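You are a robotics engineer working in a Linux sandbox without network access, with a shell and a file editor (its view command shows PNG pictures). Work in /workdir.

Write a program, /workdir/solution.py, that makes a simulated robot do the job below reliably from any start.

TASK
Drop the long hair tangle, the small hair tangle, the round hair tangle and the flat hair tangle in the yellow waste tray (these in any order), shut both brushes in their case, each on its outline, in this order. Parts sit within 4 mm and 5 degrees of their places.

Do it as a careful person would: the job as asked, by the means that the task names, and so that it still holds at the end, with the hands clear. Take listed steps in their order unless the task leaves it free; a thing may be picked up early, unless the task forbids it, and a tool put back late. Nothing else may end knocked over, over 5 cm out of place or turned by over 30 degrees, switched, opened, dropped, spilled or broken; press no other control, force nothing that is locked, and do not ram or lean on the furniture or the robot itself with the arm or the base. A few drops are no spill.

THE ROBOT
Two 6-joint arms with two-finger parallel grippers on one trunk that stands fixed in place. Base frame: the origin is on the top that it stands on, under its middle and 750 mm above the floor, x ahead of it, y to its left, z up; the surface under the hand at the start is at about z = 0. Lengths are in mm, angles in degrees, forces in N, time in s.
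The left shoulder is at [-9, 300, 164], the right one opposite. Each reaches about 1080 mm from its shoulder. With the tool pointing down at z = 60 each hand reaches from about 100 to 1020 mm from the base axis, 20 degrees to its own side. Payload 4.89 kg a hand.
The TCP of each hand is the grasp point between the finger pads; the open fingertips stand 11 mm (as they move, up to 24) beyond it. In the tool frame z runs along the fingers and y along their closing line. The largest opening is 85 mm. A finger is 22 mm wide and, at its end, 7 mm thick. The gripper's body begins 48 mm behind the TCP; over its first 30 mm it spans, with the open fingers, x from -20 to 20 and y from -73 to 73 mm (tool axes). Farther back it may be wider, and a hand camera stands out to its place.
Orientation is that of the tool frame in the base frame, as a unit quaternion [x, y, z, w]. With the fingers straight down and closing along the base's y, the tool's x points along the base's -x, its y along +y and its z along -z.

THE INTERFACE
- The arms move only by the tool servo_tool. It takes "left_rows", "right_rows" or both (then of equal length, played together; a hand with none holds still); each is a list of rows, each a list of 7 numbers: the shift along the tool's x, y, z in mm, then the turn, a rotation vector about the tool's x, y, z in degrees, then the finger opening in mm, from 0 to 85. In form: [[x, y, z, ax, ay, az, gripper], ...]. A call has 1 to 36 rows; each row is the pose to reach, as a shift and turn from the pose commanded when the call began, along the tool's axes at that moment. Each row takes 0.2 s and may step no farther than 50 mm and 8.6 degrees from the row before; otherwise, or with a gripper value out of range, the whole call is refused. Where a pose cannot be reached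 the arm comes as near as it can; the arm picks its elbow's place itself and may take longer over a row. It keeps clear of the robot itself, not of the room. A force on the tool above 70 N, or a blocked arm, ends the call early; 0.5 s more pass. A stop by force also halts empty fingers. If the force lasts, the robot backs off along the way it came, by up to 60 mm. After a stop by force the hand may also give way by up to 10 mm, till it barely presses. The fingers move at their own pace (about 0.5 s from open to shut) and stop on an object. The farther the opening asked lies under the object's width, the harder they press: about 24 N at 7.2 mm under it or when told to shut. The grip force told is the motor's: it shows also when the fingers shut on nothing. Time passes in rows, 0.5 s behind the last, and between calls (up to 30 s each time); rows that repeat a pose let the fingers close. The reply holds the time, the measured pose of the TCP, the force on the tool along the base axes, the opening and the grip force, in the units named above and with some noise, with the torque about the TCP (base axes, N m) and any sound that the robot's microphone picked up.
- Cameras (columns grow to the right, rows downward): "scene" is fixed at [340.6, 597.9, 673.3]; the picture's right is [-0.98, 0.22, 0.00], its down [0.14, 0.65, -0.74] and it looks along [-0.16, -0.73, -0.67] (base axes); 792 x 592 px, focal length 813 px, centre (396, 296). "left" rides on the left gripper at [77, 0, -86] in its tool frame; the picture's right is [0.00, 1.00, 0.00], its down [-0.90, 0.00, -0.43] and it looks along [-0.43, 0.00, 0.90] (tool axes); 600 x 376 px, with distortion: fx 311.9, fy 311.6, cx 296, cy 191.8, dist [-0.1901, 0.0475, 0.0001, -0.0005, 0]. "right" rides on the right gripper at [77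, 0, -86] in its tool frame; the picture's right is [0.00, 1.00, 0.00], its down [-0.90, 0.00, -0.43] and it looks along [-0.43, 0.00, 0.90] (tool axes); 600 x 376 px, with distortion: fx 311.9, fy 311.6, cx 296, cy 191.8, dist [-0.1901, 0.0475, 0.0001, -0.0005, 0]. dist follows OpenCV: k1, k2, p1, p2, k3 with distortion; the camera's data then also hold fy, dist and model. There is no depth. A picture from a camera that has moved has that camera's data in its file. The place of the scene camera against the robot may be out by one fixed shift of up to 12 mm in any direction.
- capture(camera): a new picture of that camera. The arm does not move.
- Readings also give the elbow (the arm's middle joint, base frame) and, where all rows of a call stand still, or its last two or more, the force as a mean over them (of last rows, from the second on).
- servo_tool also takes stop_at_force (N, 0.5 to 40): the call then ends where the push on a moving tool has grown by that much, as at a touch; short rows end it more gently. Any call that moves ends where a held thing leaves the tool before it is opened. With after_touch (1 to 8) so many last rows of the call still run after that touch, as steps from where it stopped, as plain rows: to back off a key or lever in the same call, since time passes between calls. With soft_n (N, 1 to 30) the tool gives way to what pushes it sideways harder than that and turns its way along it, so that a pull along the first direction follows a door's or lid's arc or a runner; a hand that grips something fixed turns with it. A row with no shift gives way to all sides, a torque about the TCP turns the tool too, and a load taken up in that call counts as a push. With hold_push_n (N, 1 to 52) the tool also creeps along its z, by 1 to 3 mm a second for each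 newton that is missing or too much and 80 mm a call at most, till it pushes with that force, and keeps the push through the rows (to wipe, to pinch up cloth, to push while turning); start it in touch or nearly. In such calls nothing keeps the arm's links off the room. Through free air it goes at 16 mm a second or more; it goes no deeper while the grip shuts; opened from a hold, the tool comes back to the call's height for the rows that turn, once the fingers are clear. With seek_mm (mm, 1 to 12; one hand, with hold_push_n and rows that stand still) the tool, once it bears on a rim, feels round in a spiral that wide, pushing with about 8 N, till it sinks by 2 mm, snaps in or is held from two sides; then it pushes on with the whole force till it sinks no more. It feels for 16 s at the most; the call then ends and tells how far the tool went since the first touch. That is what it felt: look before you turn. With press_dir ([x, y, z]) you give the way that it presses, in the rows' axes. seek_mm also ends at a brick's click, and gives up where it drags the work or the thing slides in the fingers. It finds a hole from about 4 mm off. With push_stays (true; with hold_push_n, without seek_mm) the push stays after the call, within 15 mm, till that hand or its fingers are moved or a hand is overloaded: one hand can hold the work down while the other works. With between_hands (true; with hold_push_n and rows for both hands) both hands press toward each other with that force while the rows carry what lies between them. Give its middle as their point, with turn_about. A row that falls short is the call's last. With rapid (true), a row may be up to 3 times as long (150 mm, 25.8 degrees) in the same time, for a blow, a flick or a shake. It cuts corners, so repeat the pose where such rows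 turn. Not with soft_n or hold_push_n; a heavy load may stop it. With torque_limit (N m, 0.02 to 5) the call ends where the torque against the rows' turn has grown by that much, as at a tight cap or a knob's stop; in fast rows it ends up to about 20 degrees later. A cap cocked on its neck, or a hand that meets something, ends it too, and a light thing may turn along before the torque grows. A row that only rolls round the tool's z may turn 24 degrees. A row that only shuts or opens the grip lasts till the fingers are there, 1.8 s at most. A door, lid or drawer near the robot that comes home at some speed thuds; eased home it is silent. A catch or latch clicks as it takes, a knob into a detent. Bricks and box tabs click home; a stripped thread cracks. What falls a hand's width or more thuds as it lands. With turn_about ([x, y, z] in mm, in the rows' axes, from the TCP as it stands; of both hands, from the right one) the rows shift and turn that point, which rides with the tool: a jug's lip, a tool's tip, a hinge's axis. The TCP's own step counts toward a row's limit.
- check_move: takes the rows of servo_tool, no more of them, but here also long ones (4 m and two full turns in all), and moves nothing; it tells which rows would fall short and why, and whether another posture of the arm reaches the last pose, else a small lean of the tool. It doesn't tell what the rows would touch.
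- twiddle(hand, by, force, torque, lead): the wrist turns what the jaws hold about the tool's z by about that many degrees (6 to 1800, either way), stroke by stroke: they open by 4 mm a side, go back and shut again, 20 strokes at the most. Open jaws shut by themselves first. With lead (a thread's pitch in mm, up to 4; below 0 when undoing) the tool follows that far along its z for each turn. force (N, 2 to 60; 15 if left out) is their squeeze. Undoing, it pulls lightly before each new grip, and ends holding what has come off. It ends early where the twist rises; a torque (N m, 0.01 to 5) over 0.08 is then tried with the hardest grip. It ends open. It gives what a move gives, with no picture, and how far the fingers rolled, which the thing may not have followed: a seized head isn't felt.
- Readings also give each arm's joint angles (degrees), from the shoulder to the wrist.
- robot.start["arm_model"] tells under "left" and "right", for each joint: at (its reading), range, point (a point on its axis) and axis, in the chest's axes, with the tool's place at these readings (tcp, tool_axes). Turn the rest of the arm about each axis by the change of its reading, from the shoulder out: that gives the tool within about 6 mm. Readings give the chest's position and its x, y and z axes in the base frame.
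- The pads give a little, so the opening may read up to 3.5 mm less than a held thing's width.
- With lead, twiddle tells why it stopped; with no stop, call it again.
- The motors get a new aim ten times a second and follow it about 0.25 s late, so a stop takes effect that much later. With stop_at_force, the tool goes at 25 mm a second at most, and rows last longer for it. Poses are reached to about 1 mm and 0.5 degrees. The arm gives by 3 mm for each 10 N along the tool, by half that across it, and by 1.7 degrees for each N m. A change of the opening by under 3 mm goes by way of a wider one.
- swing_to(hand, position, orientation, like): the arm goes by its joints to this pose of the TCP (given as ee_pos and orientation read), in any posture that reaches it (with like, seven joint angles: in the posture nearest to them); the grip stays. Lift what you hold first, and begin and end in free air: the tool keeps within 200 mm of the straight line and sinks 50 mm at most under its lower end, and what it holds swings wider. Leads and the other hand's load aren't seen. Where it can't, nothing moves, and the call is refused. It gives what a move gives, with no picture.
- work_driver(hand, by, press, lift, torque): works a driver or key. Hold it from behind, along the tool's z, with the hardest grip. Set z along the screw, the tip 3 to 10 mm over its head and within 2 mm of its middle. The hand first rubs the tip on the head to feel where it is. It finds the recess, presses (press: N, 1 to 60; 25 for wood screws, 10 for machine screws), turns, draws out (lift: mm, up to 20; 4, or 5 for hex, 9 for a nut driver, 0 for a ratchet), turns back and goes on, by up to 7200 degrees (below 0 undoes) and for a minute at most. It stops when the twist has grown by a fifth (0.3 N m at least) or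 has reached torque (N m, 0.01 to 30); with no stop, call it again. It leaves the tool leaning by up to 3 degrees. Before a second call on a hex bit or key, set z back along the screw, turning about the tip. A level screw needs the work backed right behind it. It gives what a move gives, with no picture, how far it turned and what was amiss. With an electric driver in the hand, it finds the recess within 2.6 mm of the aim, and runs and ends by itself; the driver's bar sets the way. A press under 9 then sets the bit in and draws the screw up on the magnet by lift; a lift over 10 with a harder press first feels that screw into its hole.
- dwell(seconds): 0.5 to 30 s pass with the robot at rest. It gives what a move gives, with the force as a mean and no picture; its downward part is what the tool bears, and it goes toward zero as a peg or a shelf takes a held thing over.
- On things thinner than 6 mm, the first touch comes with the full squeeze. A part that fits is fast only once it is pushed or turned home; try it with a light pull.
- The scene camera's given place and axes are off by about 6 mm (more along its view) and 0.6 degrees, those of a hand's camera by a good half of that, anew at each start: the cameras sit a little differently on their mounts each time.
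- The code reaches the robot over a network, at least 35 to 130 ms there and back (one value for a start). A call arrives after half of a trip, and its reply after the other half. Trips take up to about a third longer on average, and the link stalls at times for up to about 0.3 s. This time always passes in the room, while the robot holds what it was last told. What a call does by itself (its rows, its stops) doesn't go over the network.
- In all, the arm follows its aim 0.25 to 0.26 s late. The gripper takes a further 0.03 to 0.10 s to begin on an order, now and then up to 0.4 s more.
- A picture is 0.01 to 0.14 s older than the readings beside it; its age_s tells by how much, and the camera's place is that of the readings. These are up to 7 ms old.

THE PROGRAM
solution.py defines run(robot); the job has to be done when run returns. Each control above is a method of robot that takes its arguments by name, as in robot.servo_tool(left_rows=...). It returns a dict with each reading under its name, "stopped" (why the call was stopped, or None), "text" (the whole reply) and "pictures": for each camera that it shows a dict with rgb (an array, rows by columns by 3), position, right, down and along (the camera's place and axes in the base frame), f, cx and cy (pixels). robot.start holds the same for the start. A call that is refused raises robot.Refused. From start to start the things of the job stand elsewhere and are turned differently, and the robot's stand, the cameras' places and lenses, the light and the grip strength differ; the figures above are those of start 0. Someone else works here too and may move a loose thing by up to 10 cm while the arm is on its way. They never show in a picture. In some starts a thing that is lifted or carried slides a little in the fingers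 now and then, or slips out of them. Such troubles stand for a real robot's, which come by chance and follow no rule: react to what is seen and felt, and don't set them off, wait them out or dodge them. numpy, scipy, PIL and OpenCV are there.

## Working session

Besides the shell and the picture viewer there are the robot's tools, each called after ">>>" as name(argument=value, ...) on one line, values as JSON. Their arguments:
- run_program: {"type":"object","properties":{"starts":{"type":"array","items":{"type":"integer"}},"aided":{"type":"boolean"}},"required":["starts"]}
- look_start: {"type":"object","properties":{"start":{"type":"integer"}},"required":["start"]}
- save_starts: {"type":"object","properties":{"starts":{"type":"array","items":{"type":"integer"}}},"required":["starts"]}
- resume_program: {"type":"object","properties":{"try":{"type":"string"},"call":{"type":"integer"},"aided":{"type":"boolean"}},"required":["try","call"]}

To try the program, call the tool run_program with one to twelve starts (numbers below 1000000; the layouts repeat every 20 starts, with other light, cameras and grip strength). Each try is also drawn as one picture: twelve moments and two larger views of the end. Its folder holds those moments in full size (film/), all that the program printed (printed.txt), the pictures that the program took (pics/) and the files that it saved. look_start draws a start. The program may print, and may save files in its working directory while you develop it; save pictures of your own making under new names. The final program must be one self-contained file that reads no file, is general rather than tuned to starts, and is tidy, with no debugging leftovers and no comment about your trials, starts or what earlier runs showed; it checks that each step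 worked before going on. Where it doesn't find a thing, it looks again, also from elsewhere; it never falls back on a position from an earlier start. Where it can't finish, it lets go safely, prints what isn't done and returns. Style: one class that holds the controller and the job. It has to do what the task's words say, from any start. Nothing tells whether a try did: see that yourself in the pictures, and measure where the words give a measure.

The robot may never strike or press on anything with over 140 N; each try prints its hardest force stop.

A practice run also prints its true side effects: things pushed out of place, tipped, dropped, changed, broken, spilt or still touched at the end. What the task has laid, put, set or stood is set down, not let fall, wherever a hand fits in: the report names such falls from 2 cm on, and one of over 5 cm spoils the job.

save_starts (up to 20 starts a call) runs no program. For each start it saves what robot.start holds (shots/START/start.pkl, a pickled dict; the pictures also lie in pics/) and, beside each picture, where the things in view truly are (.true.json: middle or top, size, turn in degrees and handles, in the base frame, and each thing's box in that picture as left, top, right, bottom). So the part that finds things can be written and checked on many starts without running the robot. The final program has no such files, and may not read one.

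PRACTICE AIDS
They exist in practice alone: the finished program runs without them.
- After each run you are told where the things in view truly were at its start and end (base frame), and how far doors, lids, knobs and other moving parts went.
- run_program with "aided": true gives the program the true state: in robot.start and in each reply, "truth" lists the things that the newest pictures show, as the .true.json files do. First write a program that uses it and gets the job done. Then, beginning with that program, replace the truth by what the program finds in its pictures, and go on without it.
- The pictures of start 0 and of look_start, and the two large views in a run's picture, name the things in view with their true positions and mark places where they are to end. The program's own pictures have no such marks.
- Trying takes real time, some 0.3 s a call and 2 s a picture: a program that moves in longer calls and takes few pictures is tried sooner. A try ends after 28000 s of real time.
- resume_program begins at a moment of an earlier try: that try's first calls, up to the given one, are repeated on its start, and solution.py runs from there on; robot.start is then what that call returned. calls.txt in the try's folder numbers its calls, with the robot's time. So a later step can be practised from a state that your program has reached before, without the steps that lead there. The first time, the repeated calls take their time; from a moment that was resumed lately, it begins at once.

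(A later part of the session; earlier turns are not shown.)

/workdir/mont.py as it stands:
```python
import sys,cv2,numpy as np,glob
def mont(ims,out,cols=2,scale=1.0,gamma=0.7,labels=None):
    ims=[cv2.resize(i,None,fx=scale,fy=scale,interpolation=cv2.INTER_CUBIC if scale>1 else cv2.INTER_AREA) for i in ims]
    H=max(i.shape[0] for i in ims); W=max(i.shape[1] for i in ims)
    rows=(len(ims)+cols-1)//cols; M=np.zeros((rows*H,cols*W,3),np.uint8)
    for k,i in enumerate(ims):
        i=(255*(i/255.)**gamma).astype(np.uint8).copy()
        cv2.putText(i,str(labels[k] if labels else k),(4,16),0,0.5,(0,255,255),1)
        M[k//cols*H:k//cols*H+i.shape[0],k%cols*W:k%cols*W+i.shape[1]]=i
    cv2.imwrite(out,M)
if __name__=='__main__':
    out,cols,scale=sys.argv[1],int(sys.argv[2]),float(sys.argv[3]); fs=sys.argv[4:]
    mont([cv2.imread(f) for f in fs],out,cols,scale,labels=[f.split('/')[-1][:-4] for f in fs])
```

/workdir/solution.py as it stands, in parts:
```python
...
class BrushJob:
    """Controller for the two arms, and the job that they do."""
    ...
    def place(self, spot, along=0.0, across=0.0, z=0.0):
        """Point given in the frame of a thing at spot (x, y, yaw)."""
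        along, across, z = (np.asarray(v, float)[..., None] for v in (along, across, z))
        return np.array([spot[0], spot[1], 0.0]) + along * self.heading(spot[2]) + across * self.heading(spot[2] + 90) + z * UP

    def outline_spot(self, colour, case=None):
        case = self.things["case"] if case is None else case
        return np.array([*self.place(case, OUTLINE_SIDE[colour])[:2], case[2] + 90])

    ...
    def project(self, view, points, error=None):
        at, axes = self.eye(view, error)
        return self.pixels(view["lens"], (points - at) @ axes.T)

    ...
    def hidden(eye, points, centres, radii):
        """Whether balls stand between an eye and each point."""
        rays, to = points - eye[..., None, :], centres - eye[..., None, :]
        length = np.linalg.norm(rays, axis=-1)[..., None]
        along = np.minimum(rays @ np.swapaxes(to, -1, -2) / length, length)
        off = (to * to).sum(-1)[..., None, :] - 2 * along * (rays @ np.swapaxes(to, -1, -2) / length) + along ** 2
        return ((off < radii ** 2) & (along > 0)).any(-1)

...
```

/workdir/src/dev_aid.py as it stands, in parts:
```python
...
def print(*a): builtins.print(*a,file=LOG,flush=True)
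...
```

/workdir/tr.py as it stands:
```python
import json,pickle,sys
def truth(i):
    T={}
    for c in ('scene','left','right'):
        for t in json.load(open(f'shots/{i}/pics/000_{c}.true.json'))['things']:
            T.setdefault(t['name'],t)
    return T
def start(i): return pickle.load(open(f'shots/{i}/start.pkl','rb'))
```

>>> run_program(starts=[24,27,9,10,11,13,15,17], aided=true)

```text
start 24: the program ran to its end; ended at 464 s after 238 calls; force stops 0; side effects: none; picture: runs/017_start24/film.png
truly, at the start (base frame, mm): long hair tangle middle [292.0, -539.0, 32.0]; waste tray top [352.0, -745.0, 4.0], turned -91.0 degrees; small hair tangle middle [335.0, -544.0, 32.0]; round hair tangle middle [337.0, -407.0, 32.0]; flat hair tangle middle [299.0, -397.0, 32.0]; brush case middle [366.0, -176.0, 12.0], turned -75.0 degrees; mint hairbrush middle [261.0, -381.0, 14.0], turned -20.0 degrees; pink hairbrush middle [248.0, -544.0, 14.0], turned 0.0 degrees; brush case lid middle [325.0, -17.0, 16.0], turned to 175.4 degrees (shut 0.0, open 176.0); yellow waste tray middle [352.0, -745.0, 18.0], turned -91.0 degrees; old toothbrush middle [210.0, 65.0, 9.0], turned -10.0 degrees; lilac hairbrush middle [256.0, 210.0, 14.0], turned 3.0 degrees; plastic cup middle [355.0, 300.0, 50.0], turned -90.0 degrees; brush-cleaning rake middle [201.0, 130.0, 7.0], turned 10.0 degrees
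truly, at the end (base frame, mm): long hair tangle middle [320.0, -763.0, 9.0]; waste tray top [352.0, -745.0, 4.0], turned -91.0 degrees; small hair tangle middle [375.0, -739.0, 8.0]; round hair tangle middle [384.0, -774.0, 12.0]; flat hair tangle middle [325.0, -724.0, 8.0]; brush case middle [367.0, -179.0, 12.0], turned -75.0 degrees; mint hairbrush middle [357.0, -144.0, 19.0], turned 15.0 degrees; pink hairbrush middle [375.0, -213.0, 19.0], turned 16.0 degrees; spray bottle trigger middle [353.0, 545.0, 225.0], turned to -0.0 degrees (shut 0.0, open 20.0); yellow waste tray middle [352.0, -745.0, 18.0], turned -91.0 degrees; plastic cup middle [355.0, 300.0, 50.0], turned -90.0 degrees; spray bottle middle [390.0, 545.0, 135.0], turned 0.0 degrees; hair dryer middle [417.0, 412.0, 35.0], turned -90.0 degrees; lilac hairbrush middle [256.0, 210.0, 14.0], turned 3.0 degrees; sponge middle [200.0, 300.0, 16.0]
truly, parts that move: brush case lid turns from 0 (shut) to 176 (open) degrees: 175.4 at the start, 0 to 175.6 on the way, -0 at the end; hair dryer switch slides from 0 (shut) to 24 (open) mm: -0 at the start, -0 to -0 on the way, -0 at the end; spray bottle trigger turns from 0 (shut) to 20 (open) degrees: -0 at the start, -0 to -0 on the way, -0 at the end; top right table drawer slides from 0 (shut) to 344 (open) mm: 0 at the start, 0 to 0 on the way, 0 at the end
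shift mint [ 261. -381.  -20.] [ 380. -475.  -25.]
Setback: the left hand was stopped on its way: fell short.
shift pink [ 248. -544.    0.] [ 380. -575.  -25.]
stowed [ 0.  -0.9  0.5]
stowed [-0.  -0.1  1.5]
DONE

start 27: the program ran to its end; ended at 378 s after 192 calls; force stops 0; side effects: none; picture: runs/017_start27/film.png
truly, at the start (base frame, mm): long hair tangle middle [358.0, -448.0, 32.0]; waste tray top [344.0, -612.0, 4.0], turned -72.0 degrees; small hair tangle middle [401.0, -453.0, 32.0]; round hair tangle middle [499.0, -328.0, 32.0]; flat hair tangle middle [460.0, -334.0, 32.0]; brush case middle [320.0, -121.0, 12.0], turned -137.0 degrees; mint hairbrush middle [420.0, -337.0, 14.0], turned 6.0 degrees; pink hairbrush middle [313.0, -452.0, 14.0], turned 0.0 degrees; brush case lid middle [439.0, -8.0, 15.0], turned to 176.0 degrees (shut 0.0, open 176.0); yellow waste tray middle [344.0, -612.0, 18.0], turned -72.0 degrees
truly, at the end (base frame, mm): long hair tangle middle [319.0, -642.0, 9.0]; waste tray top [344.0, -612.0, 4.0], turned -72.0 degrees; small hair tangle middle [370.0, -566.0, 8.0]; round hair tangle middle [381.0, -623.0, 9.0]; flat hair tangle middle [302.0, -597.0, 8.0]; brush case middle [316.0, -121.0, 12.0], turned -137.0 degrees; pink hairbrush middle [290.0, -146.0, 19.0], turned -47.0 degrees; yellow waste tray middle [344.0, -612.0, 18.0], turned -72.0 degrees; plastic cup middle [405.0, 400.0, 50.0], turned -90.0 degrees; lilac hairbrush middle [306.0, 310.0, 14.0], turned 3.0 degrees; sponge middle [250.0, 400.0, 16.0]; brush-cleaning rake middle [251.0, 230.0, 7.0], turned 10.0 degrees
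truly, parts that move: brush case lid turns from 0 (shut) to 176 (open) degrees: 176 at the start, -0 to 176 on the way, -0 at the end; hair dryer switch slides from 0 (shut) to 24 (open) mm: -0 at the start, -0 to -0 on the way, -0 at the end; top right table drawer slides from 0 (shut) to 344 (open) mm: 0 at the start, 0 to 0 on the way, 0 at the end; spray bottle trigger turns from 0 (shut) to 20 (open) degrees: -0 at the start, -0 to -0 on the way, -0 at the end
stowed [-1.1 -0.8  0.5]
stowed [ 1.1 -0.2 -0.5]
DONE

start 9: the program ran to its end; ended at 401 s after 199 calls; force stops 0; side effects: none; picture: runs/017_start9/film.png
truly, at the start (base frame, mm): long hair tangle middle [399.0, -338.0, 32.0]; waste tray top [315.0, -522.0, 4.0], turned -119.0 degrees; small hair tangle middle [441.0, -337.0, 32.0]; round hair tangle middle [332.0, -151.0, 32.0]; flat hair tangle middle [293.0, -158.0, 32.0]; brush case middle [378.0, 37.0, 12.0], turned -151.0 degrees; mint hairbrush middle [253.0, -159.0, 14.0], turned 5.0 degrees; pink hairbrush middle [355.0, -349.0, 14.0], turned 9.0 degrees; yellow waste tray middle [315.0, -522.0, 18.0], turned -119.0 degrees; brush case lid middle [521.0, 117.0, 15.0], turned to 176.0 degrees (shut 0.0, open 176.0)
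truly, at the end (base frame, mm): long hair tangle middle [276.0, -518.0, 9.0]; waste tray top [315.0, -522.0, 4.0], turned -119.0 degrees; small hair tangle middle [371.0, -516.0, 8.0]; round hair tangle middle [331.0, -558.0, 9.0]; flat hair tangle middle [297.0, -490.0, 8.0]; yellow waste tray middle [315.0, -522.0, 18.0], turned -119.0 degrees; plastic cup middle [405.0, 500.0, 50.0], turned -90.0 degrees; lilac hairbrush middle [306.0, 410.0, 14.0], turned 3.0 degrees
truly, parts that move: brush case lid turns from 0 (shut) to 176 (open) degrees: 176 at the start, -0 to 176 on the way, -0 at the end
stowed [ 0.6  0.4 -0.3]
stowed [ 0.4 -0.4 -0.3]
DONE

start 10: the program ran to its end; ended at 400 s after 200 calls; force stops 0; side effects: none; picture: runs/017_start10/film.png
truly, at the start (base frame, mm): long hair tangle middle [345.0, -254.0, 32.0]; waste tray top [344.0, -394.0, 4.0], turned -90.0 degrees; small hair tangle middle [388.0, -252.0, 32.0]; round hair tangle middle [441.0, -117.0, 32.0]; flat hair tangle middle [402.0, -113.0, 32.0]; brush case middle [330.0, 135.0, 12.0], turned 149.0 degrees; mint hairbrush middle [362.0, -105.0, 14.0], turned -9.0 degrees; pink hairbrush middle [302.0, -266.0, 14.0], turned 9.0 degrees; brush case lid middle [471.0, 51.0, 15.0], turned to 176.0 degrees (shut 0.0, open 176.0); yellow waste tray middle [344.0, -394.0, 18.0], turned -90.0 degrees
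truly, at the end (base frame, mm): long hair tangle middle [310.0, -414.0, 9.0]; waste tray top [344.0, -394.0, 4.0], turned -90.0 degrees; small hair tangle middle [383.0, -358.0, 8.0]; round hair tangle middle [376.0, -413.0, 9.0]; flat hair tangle middle [308.0, -373.0, 8.0]; brush case middle [328.0, 137.0, 12.0], turned 149.0 degrees; brush case lid middle [327.0, 138.0, 39.0], turned to -0.0 degrees (shut 0.0, open 176.0)
truly, parts that move: brush case lid turns from 0 (shut) to 176 (open) degrees: 176 at the start, -0 to 176 on the way, -0 at the end
stowed [ 1.000e-01 -6.000e-01 -3.602e+02]
stowed [   1.9    1.6 -360.2]
DONE

start 11: the program ran to its end; ended at 404 s after 213 calls; force stops 0; side effects: none; picture: runs/017_start11/film.png
truly, at the start (base frame, mm): long hair tangle middle [460.0, -567.0, 32.0]; waste tray top [452.0, -696.0, 4.0], turned -88.0 degrees; small hair tangle middle [503.0, -570.0, 32.0]; round hair tangle middle [369.0, -424.0, 32.0]; flat hair tangle middle [330.0, -429.0, 32.0]; brush case middle [327.0, -188.0, 12.0], turned -147.0 degrees; mint hairbrush middle [289.0, -429.0, 14.0], turned 3.0 degrees; pink hairbrush middle [416.0, -574.0, 14.0], turned 3.0 degrees; brush case lid middle [463.0, -98.0, 15.0], turned to 176.0 degrees (shut 0.0, open 176.0); yellow waste tray middle [452.0, -696.0, 18.0], turned -88.0 degrees
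truly, at the end (base frame, mm): long hair tangle middle [417.0, -715.0, 9.0]; waste tray top [452.0, -696.0, 4.0], turned -88.0 degrees; small hair tangle middle [492.0, -664.0, 8.0]; round hair tangle middle [485.0, -719.0, 9.0]; flat hair tangle middle [422.0, -677.0, 8.0]; brush case middle [323.0, -190.0, 12.0], turned -146.0 degrees; pink hairbrush middle [293.0, -211.0, 19.0], turned -56.0 degrees; plastic cup middle [405.0, 300.0, 50.0], turned -90.0 degrees; yellow waste tray middle [452.0, -696.0, 18.0], turned -88.0 degrees; spray bottle middle [440.0, 545.0, 135.0], turned 0.0 degrees; hair dryer middle [467.0, 412.0, 35.0], turned -90.0 degrees; lilac hairbrush middle [306.0, 210.0, 14.0], turned 3.0 degrees; sponge middle [250.0, 300.0, 16.0]; hair dryer plug middle [278.0, 525.0, 41.0], turned -90.0 degrees
truly, parts that move: brush case lid turns from 0 (shut) to 176 (open) degrees: 176 at the start, -0 to 176 on the way, -0 at the end; hair dryer switch slides from 0 (shut) to 24 (open) mm: -0 at the start, -0 to -0 on the way, -0 at the end; top right table drawer slides from 0 (shut) to 344 (open) mm: 0 at the start, 0 to 0 on the way, 0 at the end; spray bottle trigger turns from 0 (shut) to 20 (open) degrees: -0 at the start, -0 to -0 on the way, -0 at the end
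shift mint [ 289. -429.    3.] [ 305. -400.  -50.]
stowed [-0.1 -0.8  0.7]
stowed [ 0.1 -1.2 -0.3]
DONE

start 13: the program ran to its end; ended at 402 s after 209 calls; force stops 0; side effects: none; picture: runs/017_start13/film.png
truly, at the start (base frame, mm): long hair tangle middle [450.0, -498.0, 32.0]; waste tray top [434.0, -694.0, 4.0], turned -117.0 degrees; small hair tangle middle [492.0, -487.0, 32.0]; round hair tangle middle [371.0, -331.0, 32.0]; flat hair tangle middle [335.0, -347.0, 32.0]; brush case middle [319.0, -119.0, 12.0], turned 51.0 degrees; mint hairbrush middle [296.0, -359.0, 14.0], turned 19.0 degrees; pink hairbrush middle [411.0, -519.0, 14.0], turned 22.0 degrees; yellow waste tray middle [434.0, -694.0, 18.0], turned -117.0 degrees; old toothbrush middle [260.0, 115.0, 8.0], turned -10.0 degrees; brush case lid middle [215.0, -245.0, 15.0], turned to 176.0 degrees (shut 0.0, open 176.0); brush-cleaning rake middle [251.0, 180.0, 7.0], turned 10.0 degrees; lilac hairbrush middle [306.0, 260.0, 14.0], turned 3.0 degrees
truly, at the end (base frame, mm): long hair tangle middle [394.0, -697.0, 9.0]; waste tray top [434.0, -694.0, 4.0], turned -117.0 degrees; small hair tangle middle [468.0, -671.0, 8.0]; round hair tangle middle [460.0, -736.0, 12.0]; flat hair tangle middle [412.0, -661.0, 8.0]; pink hairbrush middle [343.0, -88.0, 19.0], turned 140.0 degrees; yellow waste tray middle [434.0, -694.0, 18.0], turned -117.0 degrees
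truly, parts that move: brush case lid turns from 0 (shut) to 176 (open) degrees: 176 at the start, -0 to 176 on the way, -0 at the end; hair dryer switch slides from 0 (shut) to 24 (open) mm: -0 at the start, -0 to -0 on the way, -0 at the end
shift slide mint [ 296. -359.   19.] [ 371.2 -386.4   19. ] ('right', 0, -12, 62.0)
stowed [-0.2 -0.1  0.3]
stowed [ 0.2  1.1 -0.7]
DONE

start 15: the program ran to its end; ended at 412 s after 212 calls; force stops 0; side effects: none; picture: runs/017_start15/film.png
truly, at the start (base frame, mm): long hair tangle middle [363.0, -292.0, 32.0]; waste tray top [440.0, -483.0, 4.0], turned -80.0 degrees; small hair tangle middle [405.0, -294.0, 32.0]; round hair tangle middle [557.0, -186.0, 32.0]; flat hair tangle middle [517.0, -188.0, 32.0]; brush case middle [360.0, 36.0, 12.0], turned -6.0 degrees; mint hairbrush middle [477.0, -185.0, 14.0], turned -2.0 degrees; pink hairbrush middle [318.0, -301.0, 14.0], turned 5.0 degrees; yellow waste tray middle [440.0, -483.0, 18.0], turned -80.0 degrees; brush case lid middle [197.0, 54.0, 15.0], turned to 176.0 degrees (shut 0.0, open 176.0)
truly, at the end (base frame, mm): long hair tangle middle [411.0, -510.0, 9.0]; waste tray top [440.0, -483.0, 4.0], turned -80.0 degrees; small hair tangle middle [464.0, -471.0, 8.0]; round hair tangle middle [476.0, -504.0, 12.0]; flat hair tangle middle [403.0, -466.0, 8.0]; brush case middle [364.0, 35.0, 12.0], turned -6.0 degrees; pink hairbrush middle [399.0, 30.0, 19.0], turned 84.0 degrees
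truly, parts that move: brush case lid turns from 0 (shut) to 176 (open) degrees: 176 at the start, -0 to 176 on the way, -0 at the end
shift mint [ 477. -185.   -2.] [ 425. -175.    0.]
stowed [-0.2 -0.9  0.3]
stowed [-0.8 -1.1  0.3]
DONE

start 17: the program ran to its end; ended at 397 s after 211 calls; force stops 0; side effects: none; picture: runs/017_start17/film.png
truly, at the start (base frame, mm): long hair tangle middle [405.0, -569.0, 32.0]; waste tray top [361.0, -701.0, 4.0], turned -103.0 degrees; small hair tangle middle [446.0, -580.0, 32.0]; round hair tangle middle [339.0, -483.0, 32.0]; flat hair tangle middle [299.0, -484.0, 32.0]; brush case middle [398.0, -296.0, 12.0], turned -110.0 degrees; mint hairbrush middle [259.0, -481.0, 14.0], turned -1.0 degrees; pink hairbrush middle [360.0, -568.0, 14.0], turned -7.0 degrees; brush case lid middle [455.0, -143.0, 15.0], turned to 176.0 degrees (shut 0.0, open 176.0); yellow waste tray middle [361.0, -701.0, 18.0], turned -103.0 degrees; old toothbrush middle [260.0, 65.0, 8.0], turned -10.0 degrees; brush-cleaning rake middle [251.0, 130.0, 7.0], turned 10.0 degrees; lilac hairbrush middle [306.0, 210.0, 14.0], turned 3.0 degrees
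truly, at the end (base frame, mm): long hair tangle middle [322.0, -708.0, 9.0]; waste tray top [361.0, -701.0, 4.0], turned -103.0 degrees; small hair tangle middle [401.0, -691.0, 8.0]; round hair tangle middle [391.0, -736.0, 9.0]; flat hair tangle middle [350.0, -670.0, 8.0]; brush case middle [396.0, -298.0, 12.0], turned -110.0 degrees; mint hairbrush middle [410.0, -265.0, 19.0], turned -20.0 degrees; pink hairbrush middle [384.0, -332.0, 19.0], turned -20.0 degrees; yellow waste tray middle [361.0, -701.0, 18.0], turned -103.0 degrees; plastic cup middle [405.0, 300.0, 50.0], turned -90.0 degrees; spray bottle middle [440.0, 545.0, 135.0], turned 0.0 degrees; hair dryer middle [467.0, 412.0, 35.0], turned -90.0 degrees; lilac hairbrush middle [306.0, 210.0, 14.0], turned 3.0 degrees
truly, parts that move: brush case lid turns from 0 (shut) to 176 (open) degrees: 176 at the start, -0 to 176 on the way, -0 at the end; hair dryer switch slides from 0 (shut) to 24 (open) mm: -0 at the start, -0 to -0 on the way, -0 at the end
shift mint [ 259. -481.   -1.] [ 405. -475.    0.]
stowed [ 1.4 -0.7 -0.4]
stowed [ 0.6 -0.3  0.6]
DONE
```

```bash
cd /workdir; grep -B6 -A3 Setback runs/017_start24/log.txt | cut -c1-260; cat > ds.py <<'E'
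import pickle,glob,cv2,numpy as np,os
def load(d):
    m=pickle.load(open(d+'/meta.pkl','rb')); fs=sorted(f for f in glob.glob(d+'/pics/*.png') if not os.path.basename(f).startswith('000'))
    assert len(fs)==len(m),(d,len(fs),len(m))
    for x,f in zip(m,fs): x['file']=f; x['run']=d
    return m
def view(x):
    v=dict(x['view']); v['rgb']=cv2.imread(x['file'])[...,::-1].copy(); return v
RUNS=sorted(d for d in glob.glob('runs/01[127]_*')+glob.glob('runs/01[89]_*') if os.path.exists(d+'/meta.pkl'))
E
python3 - <<'E'
from ds import *
for d in RUNS:
    m=load(d); ev=[]
    for a,b in zip(m,m[1:]):
        for n in ('mint hairbrush','pink hairbrush','brush case','yellow waste tray'):
            if n in a['T'] and n in b['fresh']:
                dd=np.hypot(*(np.array(a['T'][n]['centre'])-b['T'][n]['centre'])[:2])
                if dd>4 and not b['tag'].startswith(('over','confirm case','landed')): ev.append((n[:5],b['tag'],round(dd)))
    print(d,len(m),ev)
E
grep -h "tilt [4-9]\|tilt [1-9][0-9]" runs/017*/log.txt | head
```

```text
   gripped inhand [10.5 -0.1 10.9] yaw -20.0 tilt 1 w 21.7
   lifted inhand [11.4 -0.3 11.1] yaw -20.0 tilt 1 w 21.7
   over inhand [12.7  0.4 10.7] yaw -25.0 tilt 4 w 20.8
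landed at [-0.21524213  0.50306162  0.86784866]
   landed inhand [13.3  0.4 10.7] yaw -25.0 tilt 3 w 20.8
pluck mint 80.10687109111853 [ -80.   30. -120.] 0
Setback: the left hand was stopped on its way: fell short.
   at 121.3 None [('left', 0.1, [317.9, -439.7, 93.6]), ('right', 50.6, [455.5, -509.0, 127.9])]
    {'long h': ([292.0, -539.0, 32.0], None, None), 'small ': ([335.0, -544.0, 32.0], None, None), 'round ': ([455.0, -508.0, 32.0], None, None), 'flat h': ([418.0, -494.0, 32.0], None, None), 'brush ': ([366.0, -176.0, 12.0], -75.0, 0), 'mint h': ([382.0, -47
pluck mint 80.10687109111853 [ -80.   42. -105.] 0
runs/011_start0 59 []
runs/011_start2 59 [('mint ', 'upright', 4), ('pink ', 'upright', 4), ('brush', 'upright', 4), ('mint ', 'shut', 4), ('pink ', 'shut', 4), ('brush', 'shut', 4)]
runs/012_start3 63 []
runs/012_start4 26 []
runs/012_start5 63 []
runs/012_start6 69 [('mint ', 'upright', 7), ('pink ', 'upright', 7), ('brush', 'upright', 6), ('mint ', 'shut', 7), ('pink ', 'shut', 6), ('brush', 'shut', 5)]
runs/012_start7 69 []
runs/012_start8 69 []
runs/017_start10 66 []
runs/017_start11 72 []
runs/017_start13 69 [('mint ', 'inspect mint', 78)]
runs/017_start15 72 []
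runs/017_start17 72 []
runs/017_start24 82 []
runs/017_start27 66 [('mint ', 'shut', 4), ('pink ', 'shut', 6), ('brush', 'shut', 4)]
runs/017_start9 66 [('mint ', 'shut', 5), ('pink ', 'shut', 5), ('brush', 'shut', 5)]
   landed inhand [-14.1  -0.   11.2] yaw -21.0 tilt 4 w 21.4
   over inhand [12.7  0.4 10.7] yaw -25.0 tilt 4 w 20.8
```

```bash
cd /workdir; python3 - <<'E'
from ds import *; from mont import mont
ims=[];L=[]
for d in ['runs/012_start3','runs/017_start13','runs/017_start24','runs/017_start10','runs/012_start6']:
    m=load(d)
    for x in m[:3]: ims.append(cv2.imread(x['file'])); L.append(d[-7:]+x['view']['camera'])
mont(ims,'v/a.png',3,0.8,0.8,L)
E
```

```text
(no output)
```

View /workdir/v/a.png

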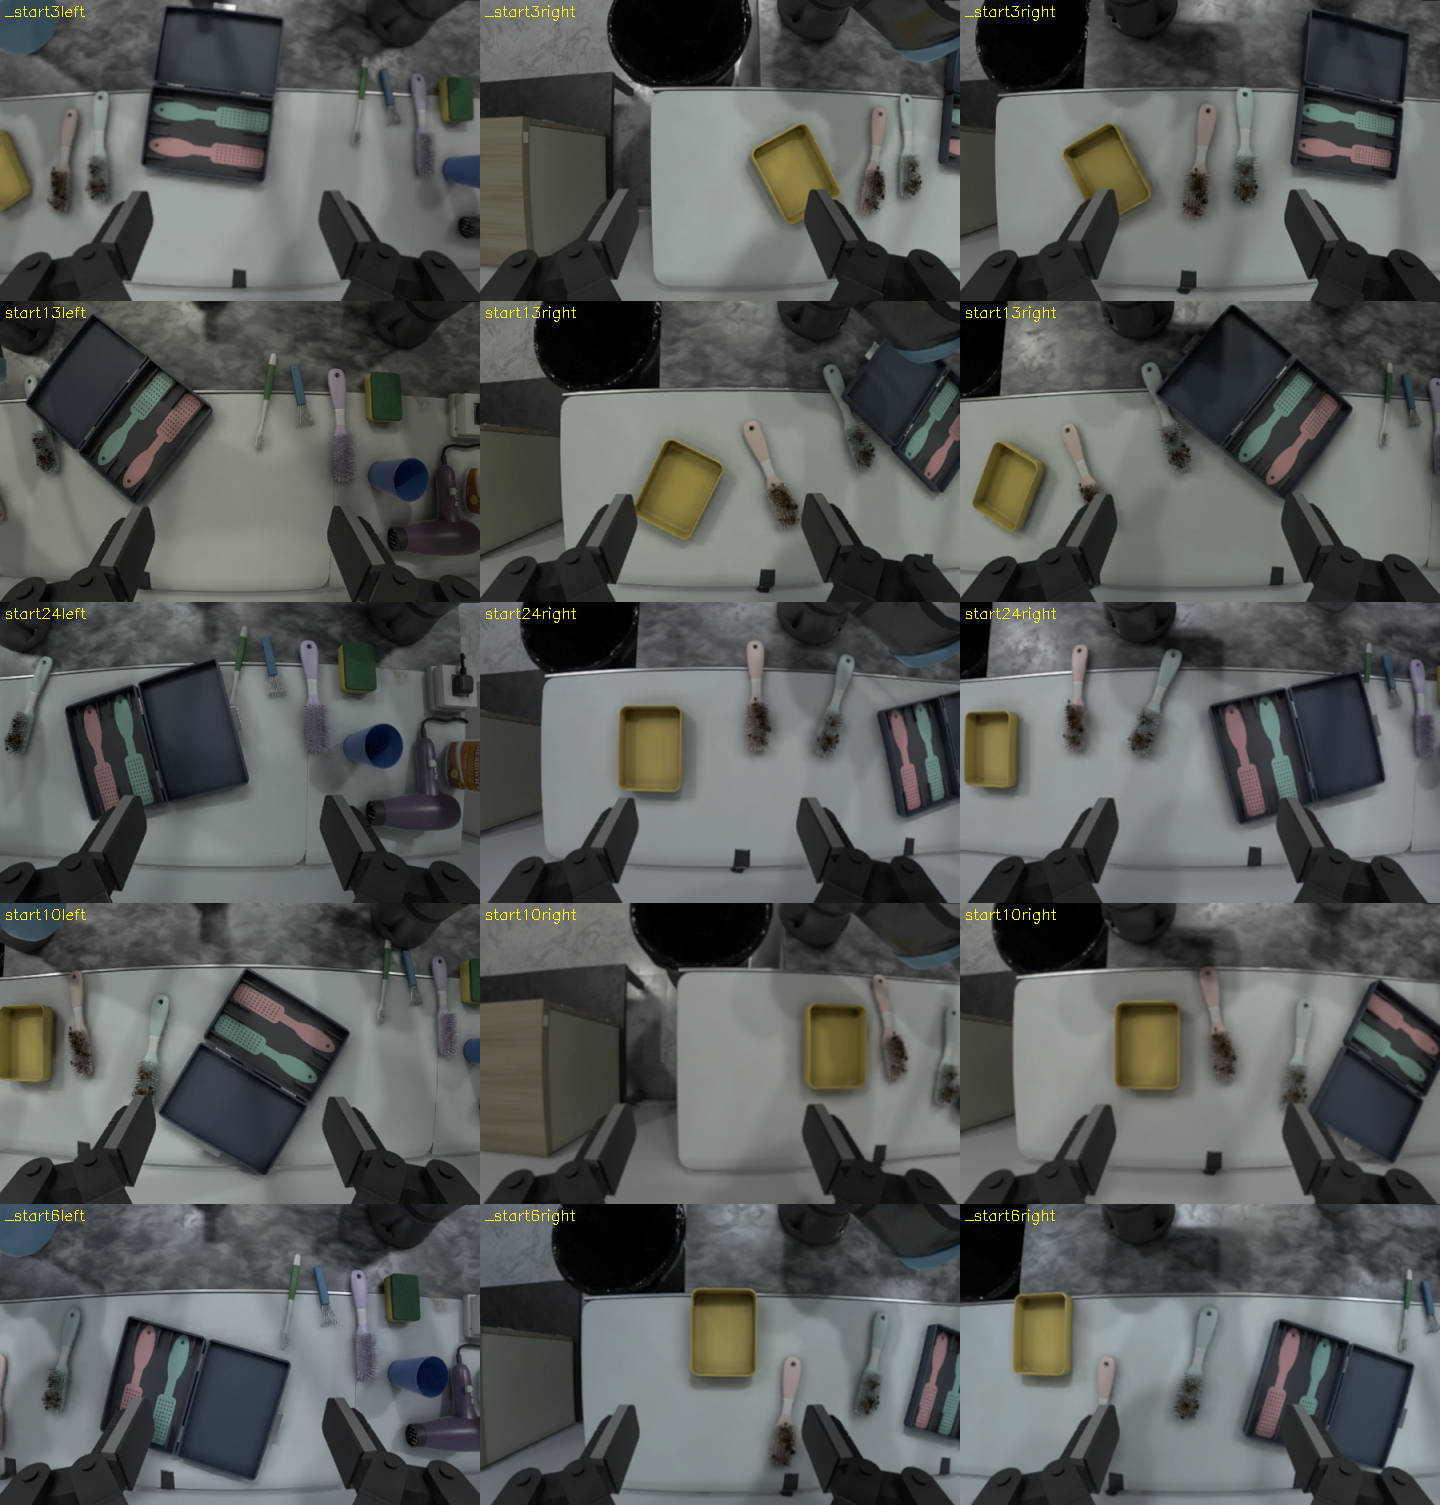

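```bash
cd /workdir; cat > vb.py <<'E'
import sys,numpy as np,cv2,io,contextlib,importlib
from ds import *
from tr import start
import solution as S
from mont import mont
np.set_printoptions(linewidth=200,suppress=True,precision=2)
class R0:
    def __init__(s,i): s.start=start(i%20)
def job(d):
    return S.BrushJob(R0(int(d.split('start')[-1])))
N={'mint':'mint hairbrush','pink':'pink hairbrush','case':'brush case','tray':'yellow waste tray'}
def spot(x,k):
    t=x['T'][N.get(k,k)]; return np.array([*t['centre'][:2],t['yaw']],float)
E
python3 - <<'E'
from vb import *
import collections
G=collections.defaultdict(list)
for d in RUNS:
    b=job(d)
    for x in load(d)[:14]:
        v=view(x); im=cv2.GaussianBlur(v['rgb'].astype(np.float32),(0,0),1.0); lg=np.log(im+4)
        F=np.dstack([lg[...,0]-lg[...,1],lg[...,2]-lg[...,1],lg.mean(2)])
        def at(P):
            P=np.atleast_2d(P); uv=b.project(v,P); ok=((uv>3)&(uv<np.array(F.shape[1::-1])-3)).all(1)&~b.hidden(v['at'],P,v['balls'][:,:3],v['balls'][:,3]+4)
            uv=uv[ok].round().astype(int); return F[uv[:,1],uv[:,0]]
        X,Y=np.meshgrid(np.arange(270,570,10),np.arange(-800,300,10)); c=at(np.c_[X.ravel(),Y.ravel(),0*X.ravel()])
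        c=c[c[:,2]>np.percentile(c[:,2],40)]; w=np.median(c,0)
        def add(n,P):
            f=at(P)
            if len(f): G[n].append(np.median(f,0)-w)
        G['white'].append(w); 
        for n in('mint','pink','lilac hairbrush'):
            if N.get(n,n) in x['T']:
                s=spot(x,n); add(n+' handle',b.place(s,[-80,-70,-60],0,13)); add(n+' band',b.place(s,[-18,-14,-10],0,13)); add(n+' head',b.place(s,[60,64,100,104],0,20))
        s=spot(x,'case')
        for n in('mint','pink'): add(n+' outline',b.place(b.outline_spot(n,s),[-80,-70,-60],0,4))
        add('floor',b.place(s,0,[-30,0,30],4)); add('lid',b.place(s,-166,[-30,0,30],12)); add('tray',b.place(spot(x,'tray'),0,[-30,0,30],4))
        add('marble',np.array([[170,y,0.] for y in range(-330,-60,40)]))
        for n,t in x['T'].items():
            if 'tangle' in n: add(n,np.array(t['centre'])+[[0,0,0],[4,0,0],[-4,0,0],[0,4,0],[0,-4,0]])
        if x['tag']=='survey': add('counter',np.array([[540,y,0.] for y in range(-830,-700,40)])); G['counter sd'].append(c.std(0))
for k,v in G.items():
    v=np.array(v); print(f'{k:24s}',len(v),*[np.percentile(v[:,j],[3,50,97]) for j in range(3)])
E
```

```text
Traceback (most recent call last):
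  File "<stdin>", line 23, in <module>
  File "/workdir/vb.py", line 13, in spot
    t=x['T'][N.get(k,k)]; return np.array([*t['centre'][:2],t['yaw']],float)
      ~~~~~~^^^^^^^^^^^^
KeyError: 'yellow waste tray'
```

```bash
cd /workdir; python3 - <<'E'
s=open('ds.py').read()
s=s.replace("    return m\n","""    for a,b in zip(m[::-1],m[-2::-1]):
        for n,t in a['T'].items(): b['T'].setdefault(n,t)
    return m
""")
open('ds.py','w').write(s)
E
cat > col.py <<'E'
from vb import *
import collections
G=collections.defaultdict(list)
for d in RUNS:
    b=job(d)
    for x in load(d)[:14]:
        v=view(x); im=cv2.GaussianBlur(v['rgb'].astype(np.float32),(0,0),1.0); lg=np.log(im+4)
        F=np.dstack([lg[...,0]-lg[...,1],lg[...,2]-lg[...,1],lg.mean(2)])
        def at(P):
            P=np.atleast_2d(P); uv=b.project(v,P); ok=((uv>3)&(uv<np.array(F.shape[1::-1])-3)).all(1)&~b.hidden(v['at'],P,v['balls'][:,:3],v['balls'][:,3]+4)
            uv=uv[ok].round().astype(int); return F[uv[:,1],uv[:,0]]
        X,Y=np.meshgrid(np.arange(270,570,10),np.arange(-800,300,10)); c=at(np.c_[X.ravel(),Y.ravel(),0*X.ravel()])
        if len(c)<20: continue
        c=c[c[:,2]>np.percentile(c[:,2],40)]; w=np.median(c,0)
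        def add(n,P):
            f=at(P)
            if len(f): G[n].append(np.median(f,0)-w)
        G['white'].append(w); 
        for n in('mint','pink','lilac hairbrush'):
            if N.get(n,n) in x['T']:
                s=spot(x,n); add(n+' handle',b.place(s,[-80,-70,-60],0,13)); add(n+' band',b.place(s,[-18,-14,-10],0,13)); add(n+' head',b.place(s,[60,64,100,104],0,20))
        s=spot(x,'case')
        for n in('mint','pink'): add(n+' outline',b.place(b.outline_spot(n,s),[-80,-70,-60],0,4))
        add('floor',b.place(s,0,[-30,0,30],4)); add('lid',b.place(s,-166,[-30,0,30],12)); add('tray',b.place(spot(x,'tray'),0,[-30,0,30],4))
        add('marble',np.array([[170,y,0.] for y in range(-330,-60,40)]))
        for n,t in x['T'].items():
            if 'tangle' in n: add(n,np.array(t['centre'])+[[0,0,0],[4,0,0],[-4,0,0],[0,4,0],[0,-4,0]])
        if x['tag']=='survey': add('counter',np.array([[540,y,0.] for y in range(-830,-700,40)])); G['counter sd'].append(c.std(0))
for k,v in G.items():
    v=np.array(v); print(f'{k:24s}',len(v),*[np.percentile(v[:,j],[3,50,97]) for j in range(3)])
E
python3 col.py
```

```text
white                    224 [-0.11 -0.06 -0.01] [-0.08 -0.02  0.04] [4.12 4.74 5.08]
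mint handle              116 [-0.07 -0.06 -0.02] [-0.01 -0.01  0.02] [-0.73 -0.09  0.2 ]
mint band                154 [-0.04  0.04  0.04] [-0.02 -0.01  0.01] [-0.76 -0.    0.31]
mint head                153 [-0.05  0.01  0.15] [-0.17 -0.05 -0.02] [-1.84 -1.04 -0.5 ]
pink handle              100 [0.08 0.16 0.18] [-0.05 -0.04 -0.01] [-0.47 -0.01  0.34]
pink band                88 [0.   0.04 0.05] [-0.02 -0.01  0.  ] [-0.34  0.05  0.34]
pink head                89 [0.09 0.21 0.4 ] [-0.43 -0.12 -0.04] [-2.15 -1.29 -0.73]
mint outline             169 [-0.27 -0.25 -0.16] [-0.11 -0.06 -0.04] [-0.35 -0.08  0.67]
pink outline             182 [0.34 0.36 0.43] [-0.01  0.03  0.04] [-0.38 -0.1   0.67]
floor                    183 [-0.02  0.    0.07] [0.01 0.06 0.08] [-1.22 -0.94 -0.1 ]
lid                      117 [-0.15 -0.1  -0.02] [0.09 0.19 0.23] [-1.3  -0.97 -0.23]
tray                     65 [0.16 0.19 0.2 ] [-0.77 -0.7  -0.63] [-0.62 -0.31 -0.17]
marble                   142 [-0.1   0.01  0.03] [-0.02  0.02  0.19] [-1.44 -0.73  0.13]
long hair tangle         77 [0.01 0.35 0.43] [-0.47 -0.37 -0.02] [-2.42 -1.93 -0.15]
small hair tangle        75 [0.01 0.18 0.26] [-0.23 -0.11 -0.01] [-1.66 -1.17 -0.13]
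round hair tangle        140 [0.01 0.3  0.42] [-0.47 -0.34 -0.  ] [-2.37 -1.9  -0.45]
flat hair tangle         144 [-0.    0.11  0.2 ] [-0.28 -0.15 -0.01] [-1.82 -1.3  -0.37]
counter sd               64 [0.01 0.06 0.1 ] [0.01 0.02 0.2 ] [0.06 0.1  0.22]
counter                  44 [-0.01  0.    0.05] [-0.12 -0.    0.01] [-0.82 -0.    0.08]
lilac hairbrush handle   27 [0.07 0.1  0.12] [0.01 0.15 0.19] [-0.82 -0.15  0.15]
lilac hairbrush band     28 [0.01 0.04 0.05] [-0.03 -0.01  0.03] [-0.41 -0.08  0.17]
lilac hairbrush head     28 [0.02 0.09 0.12] [0.04 0.15 0.19] [-1.01 -0.73 -0.45]
```

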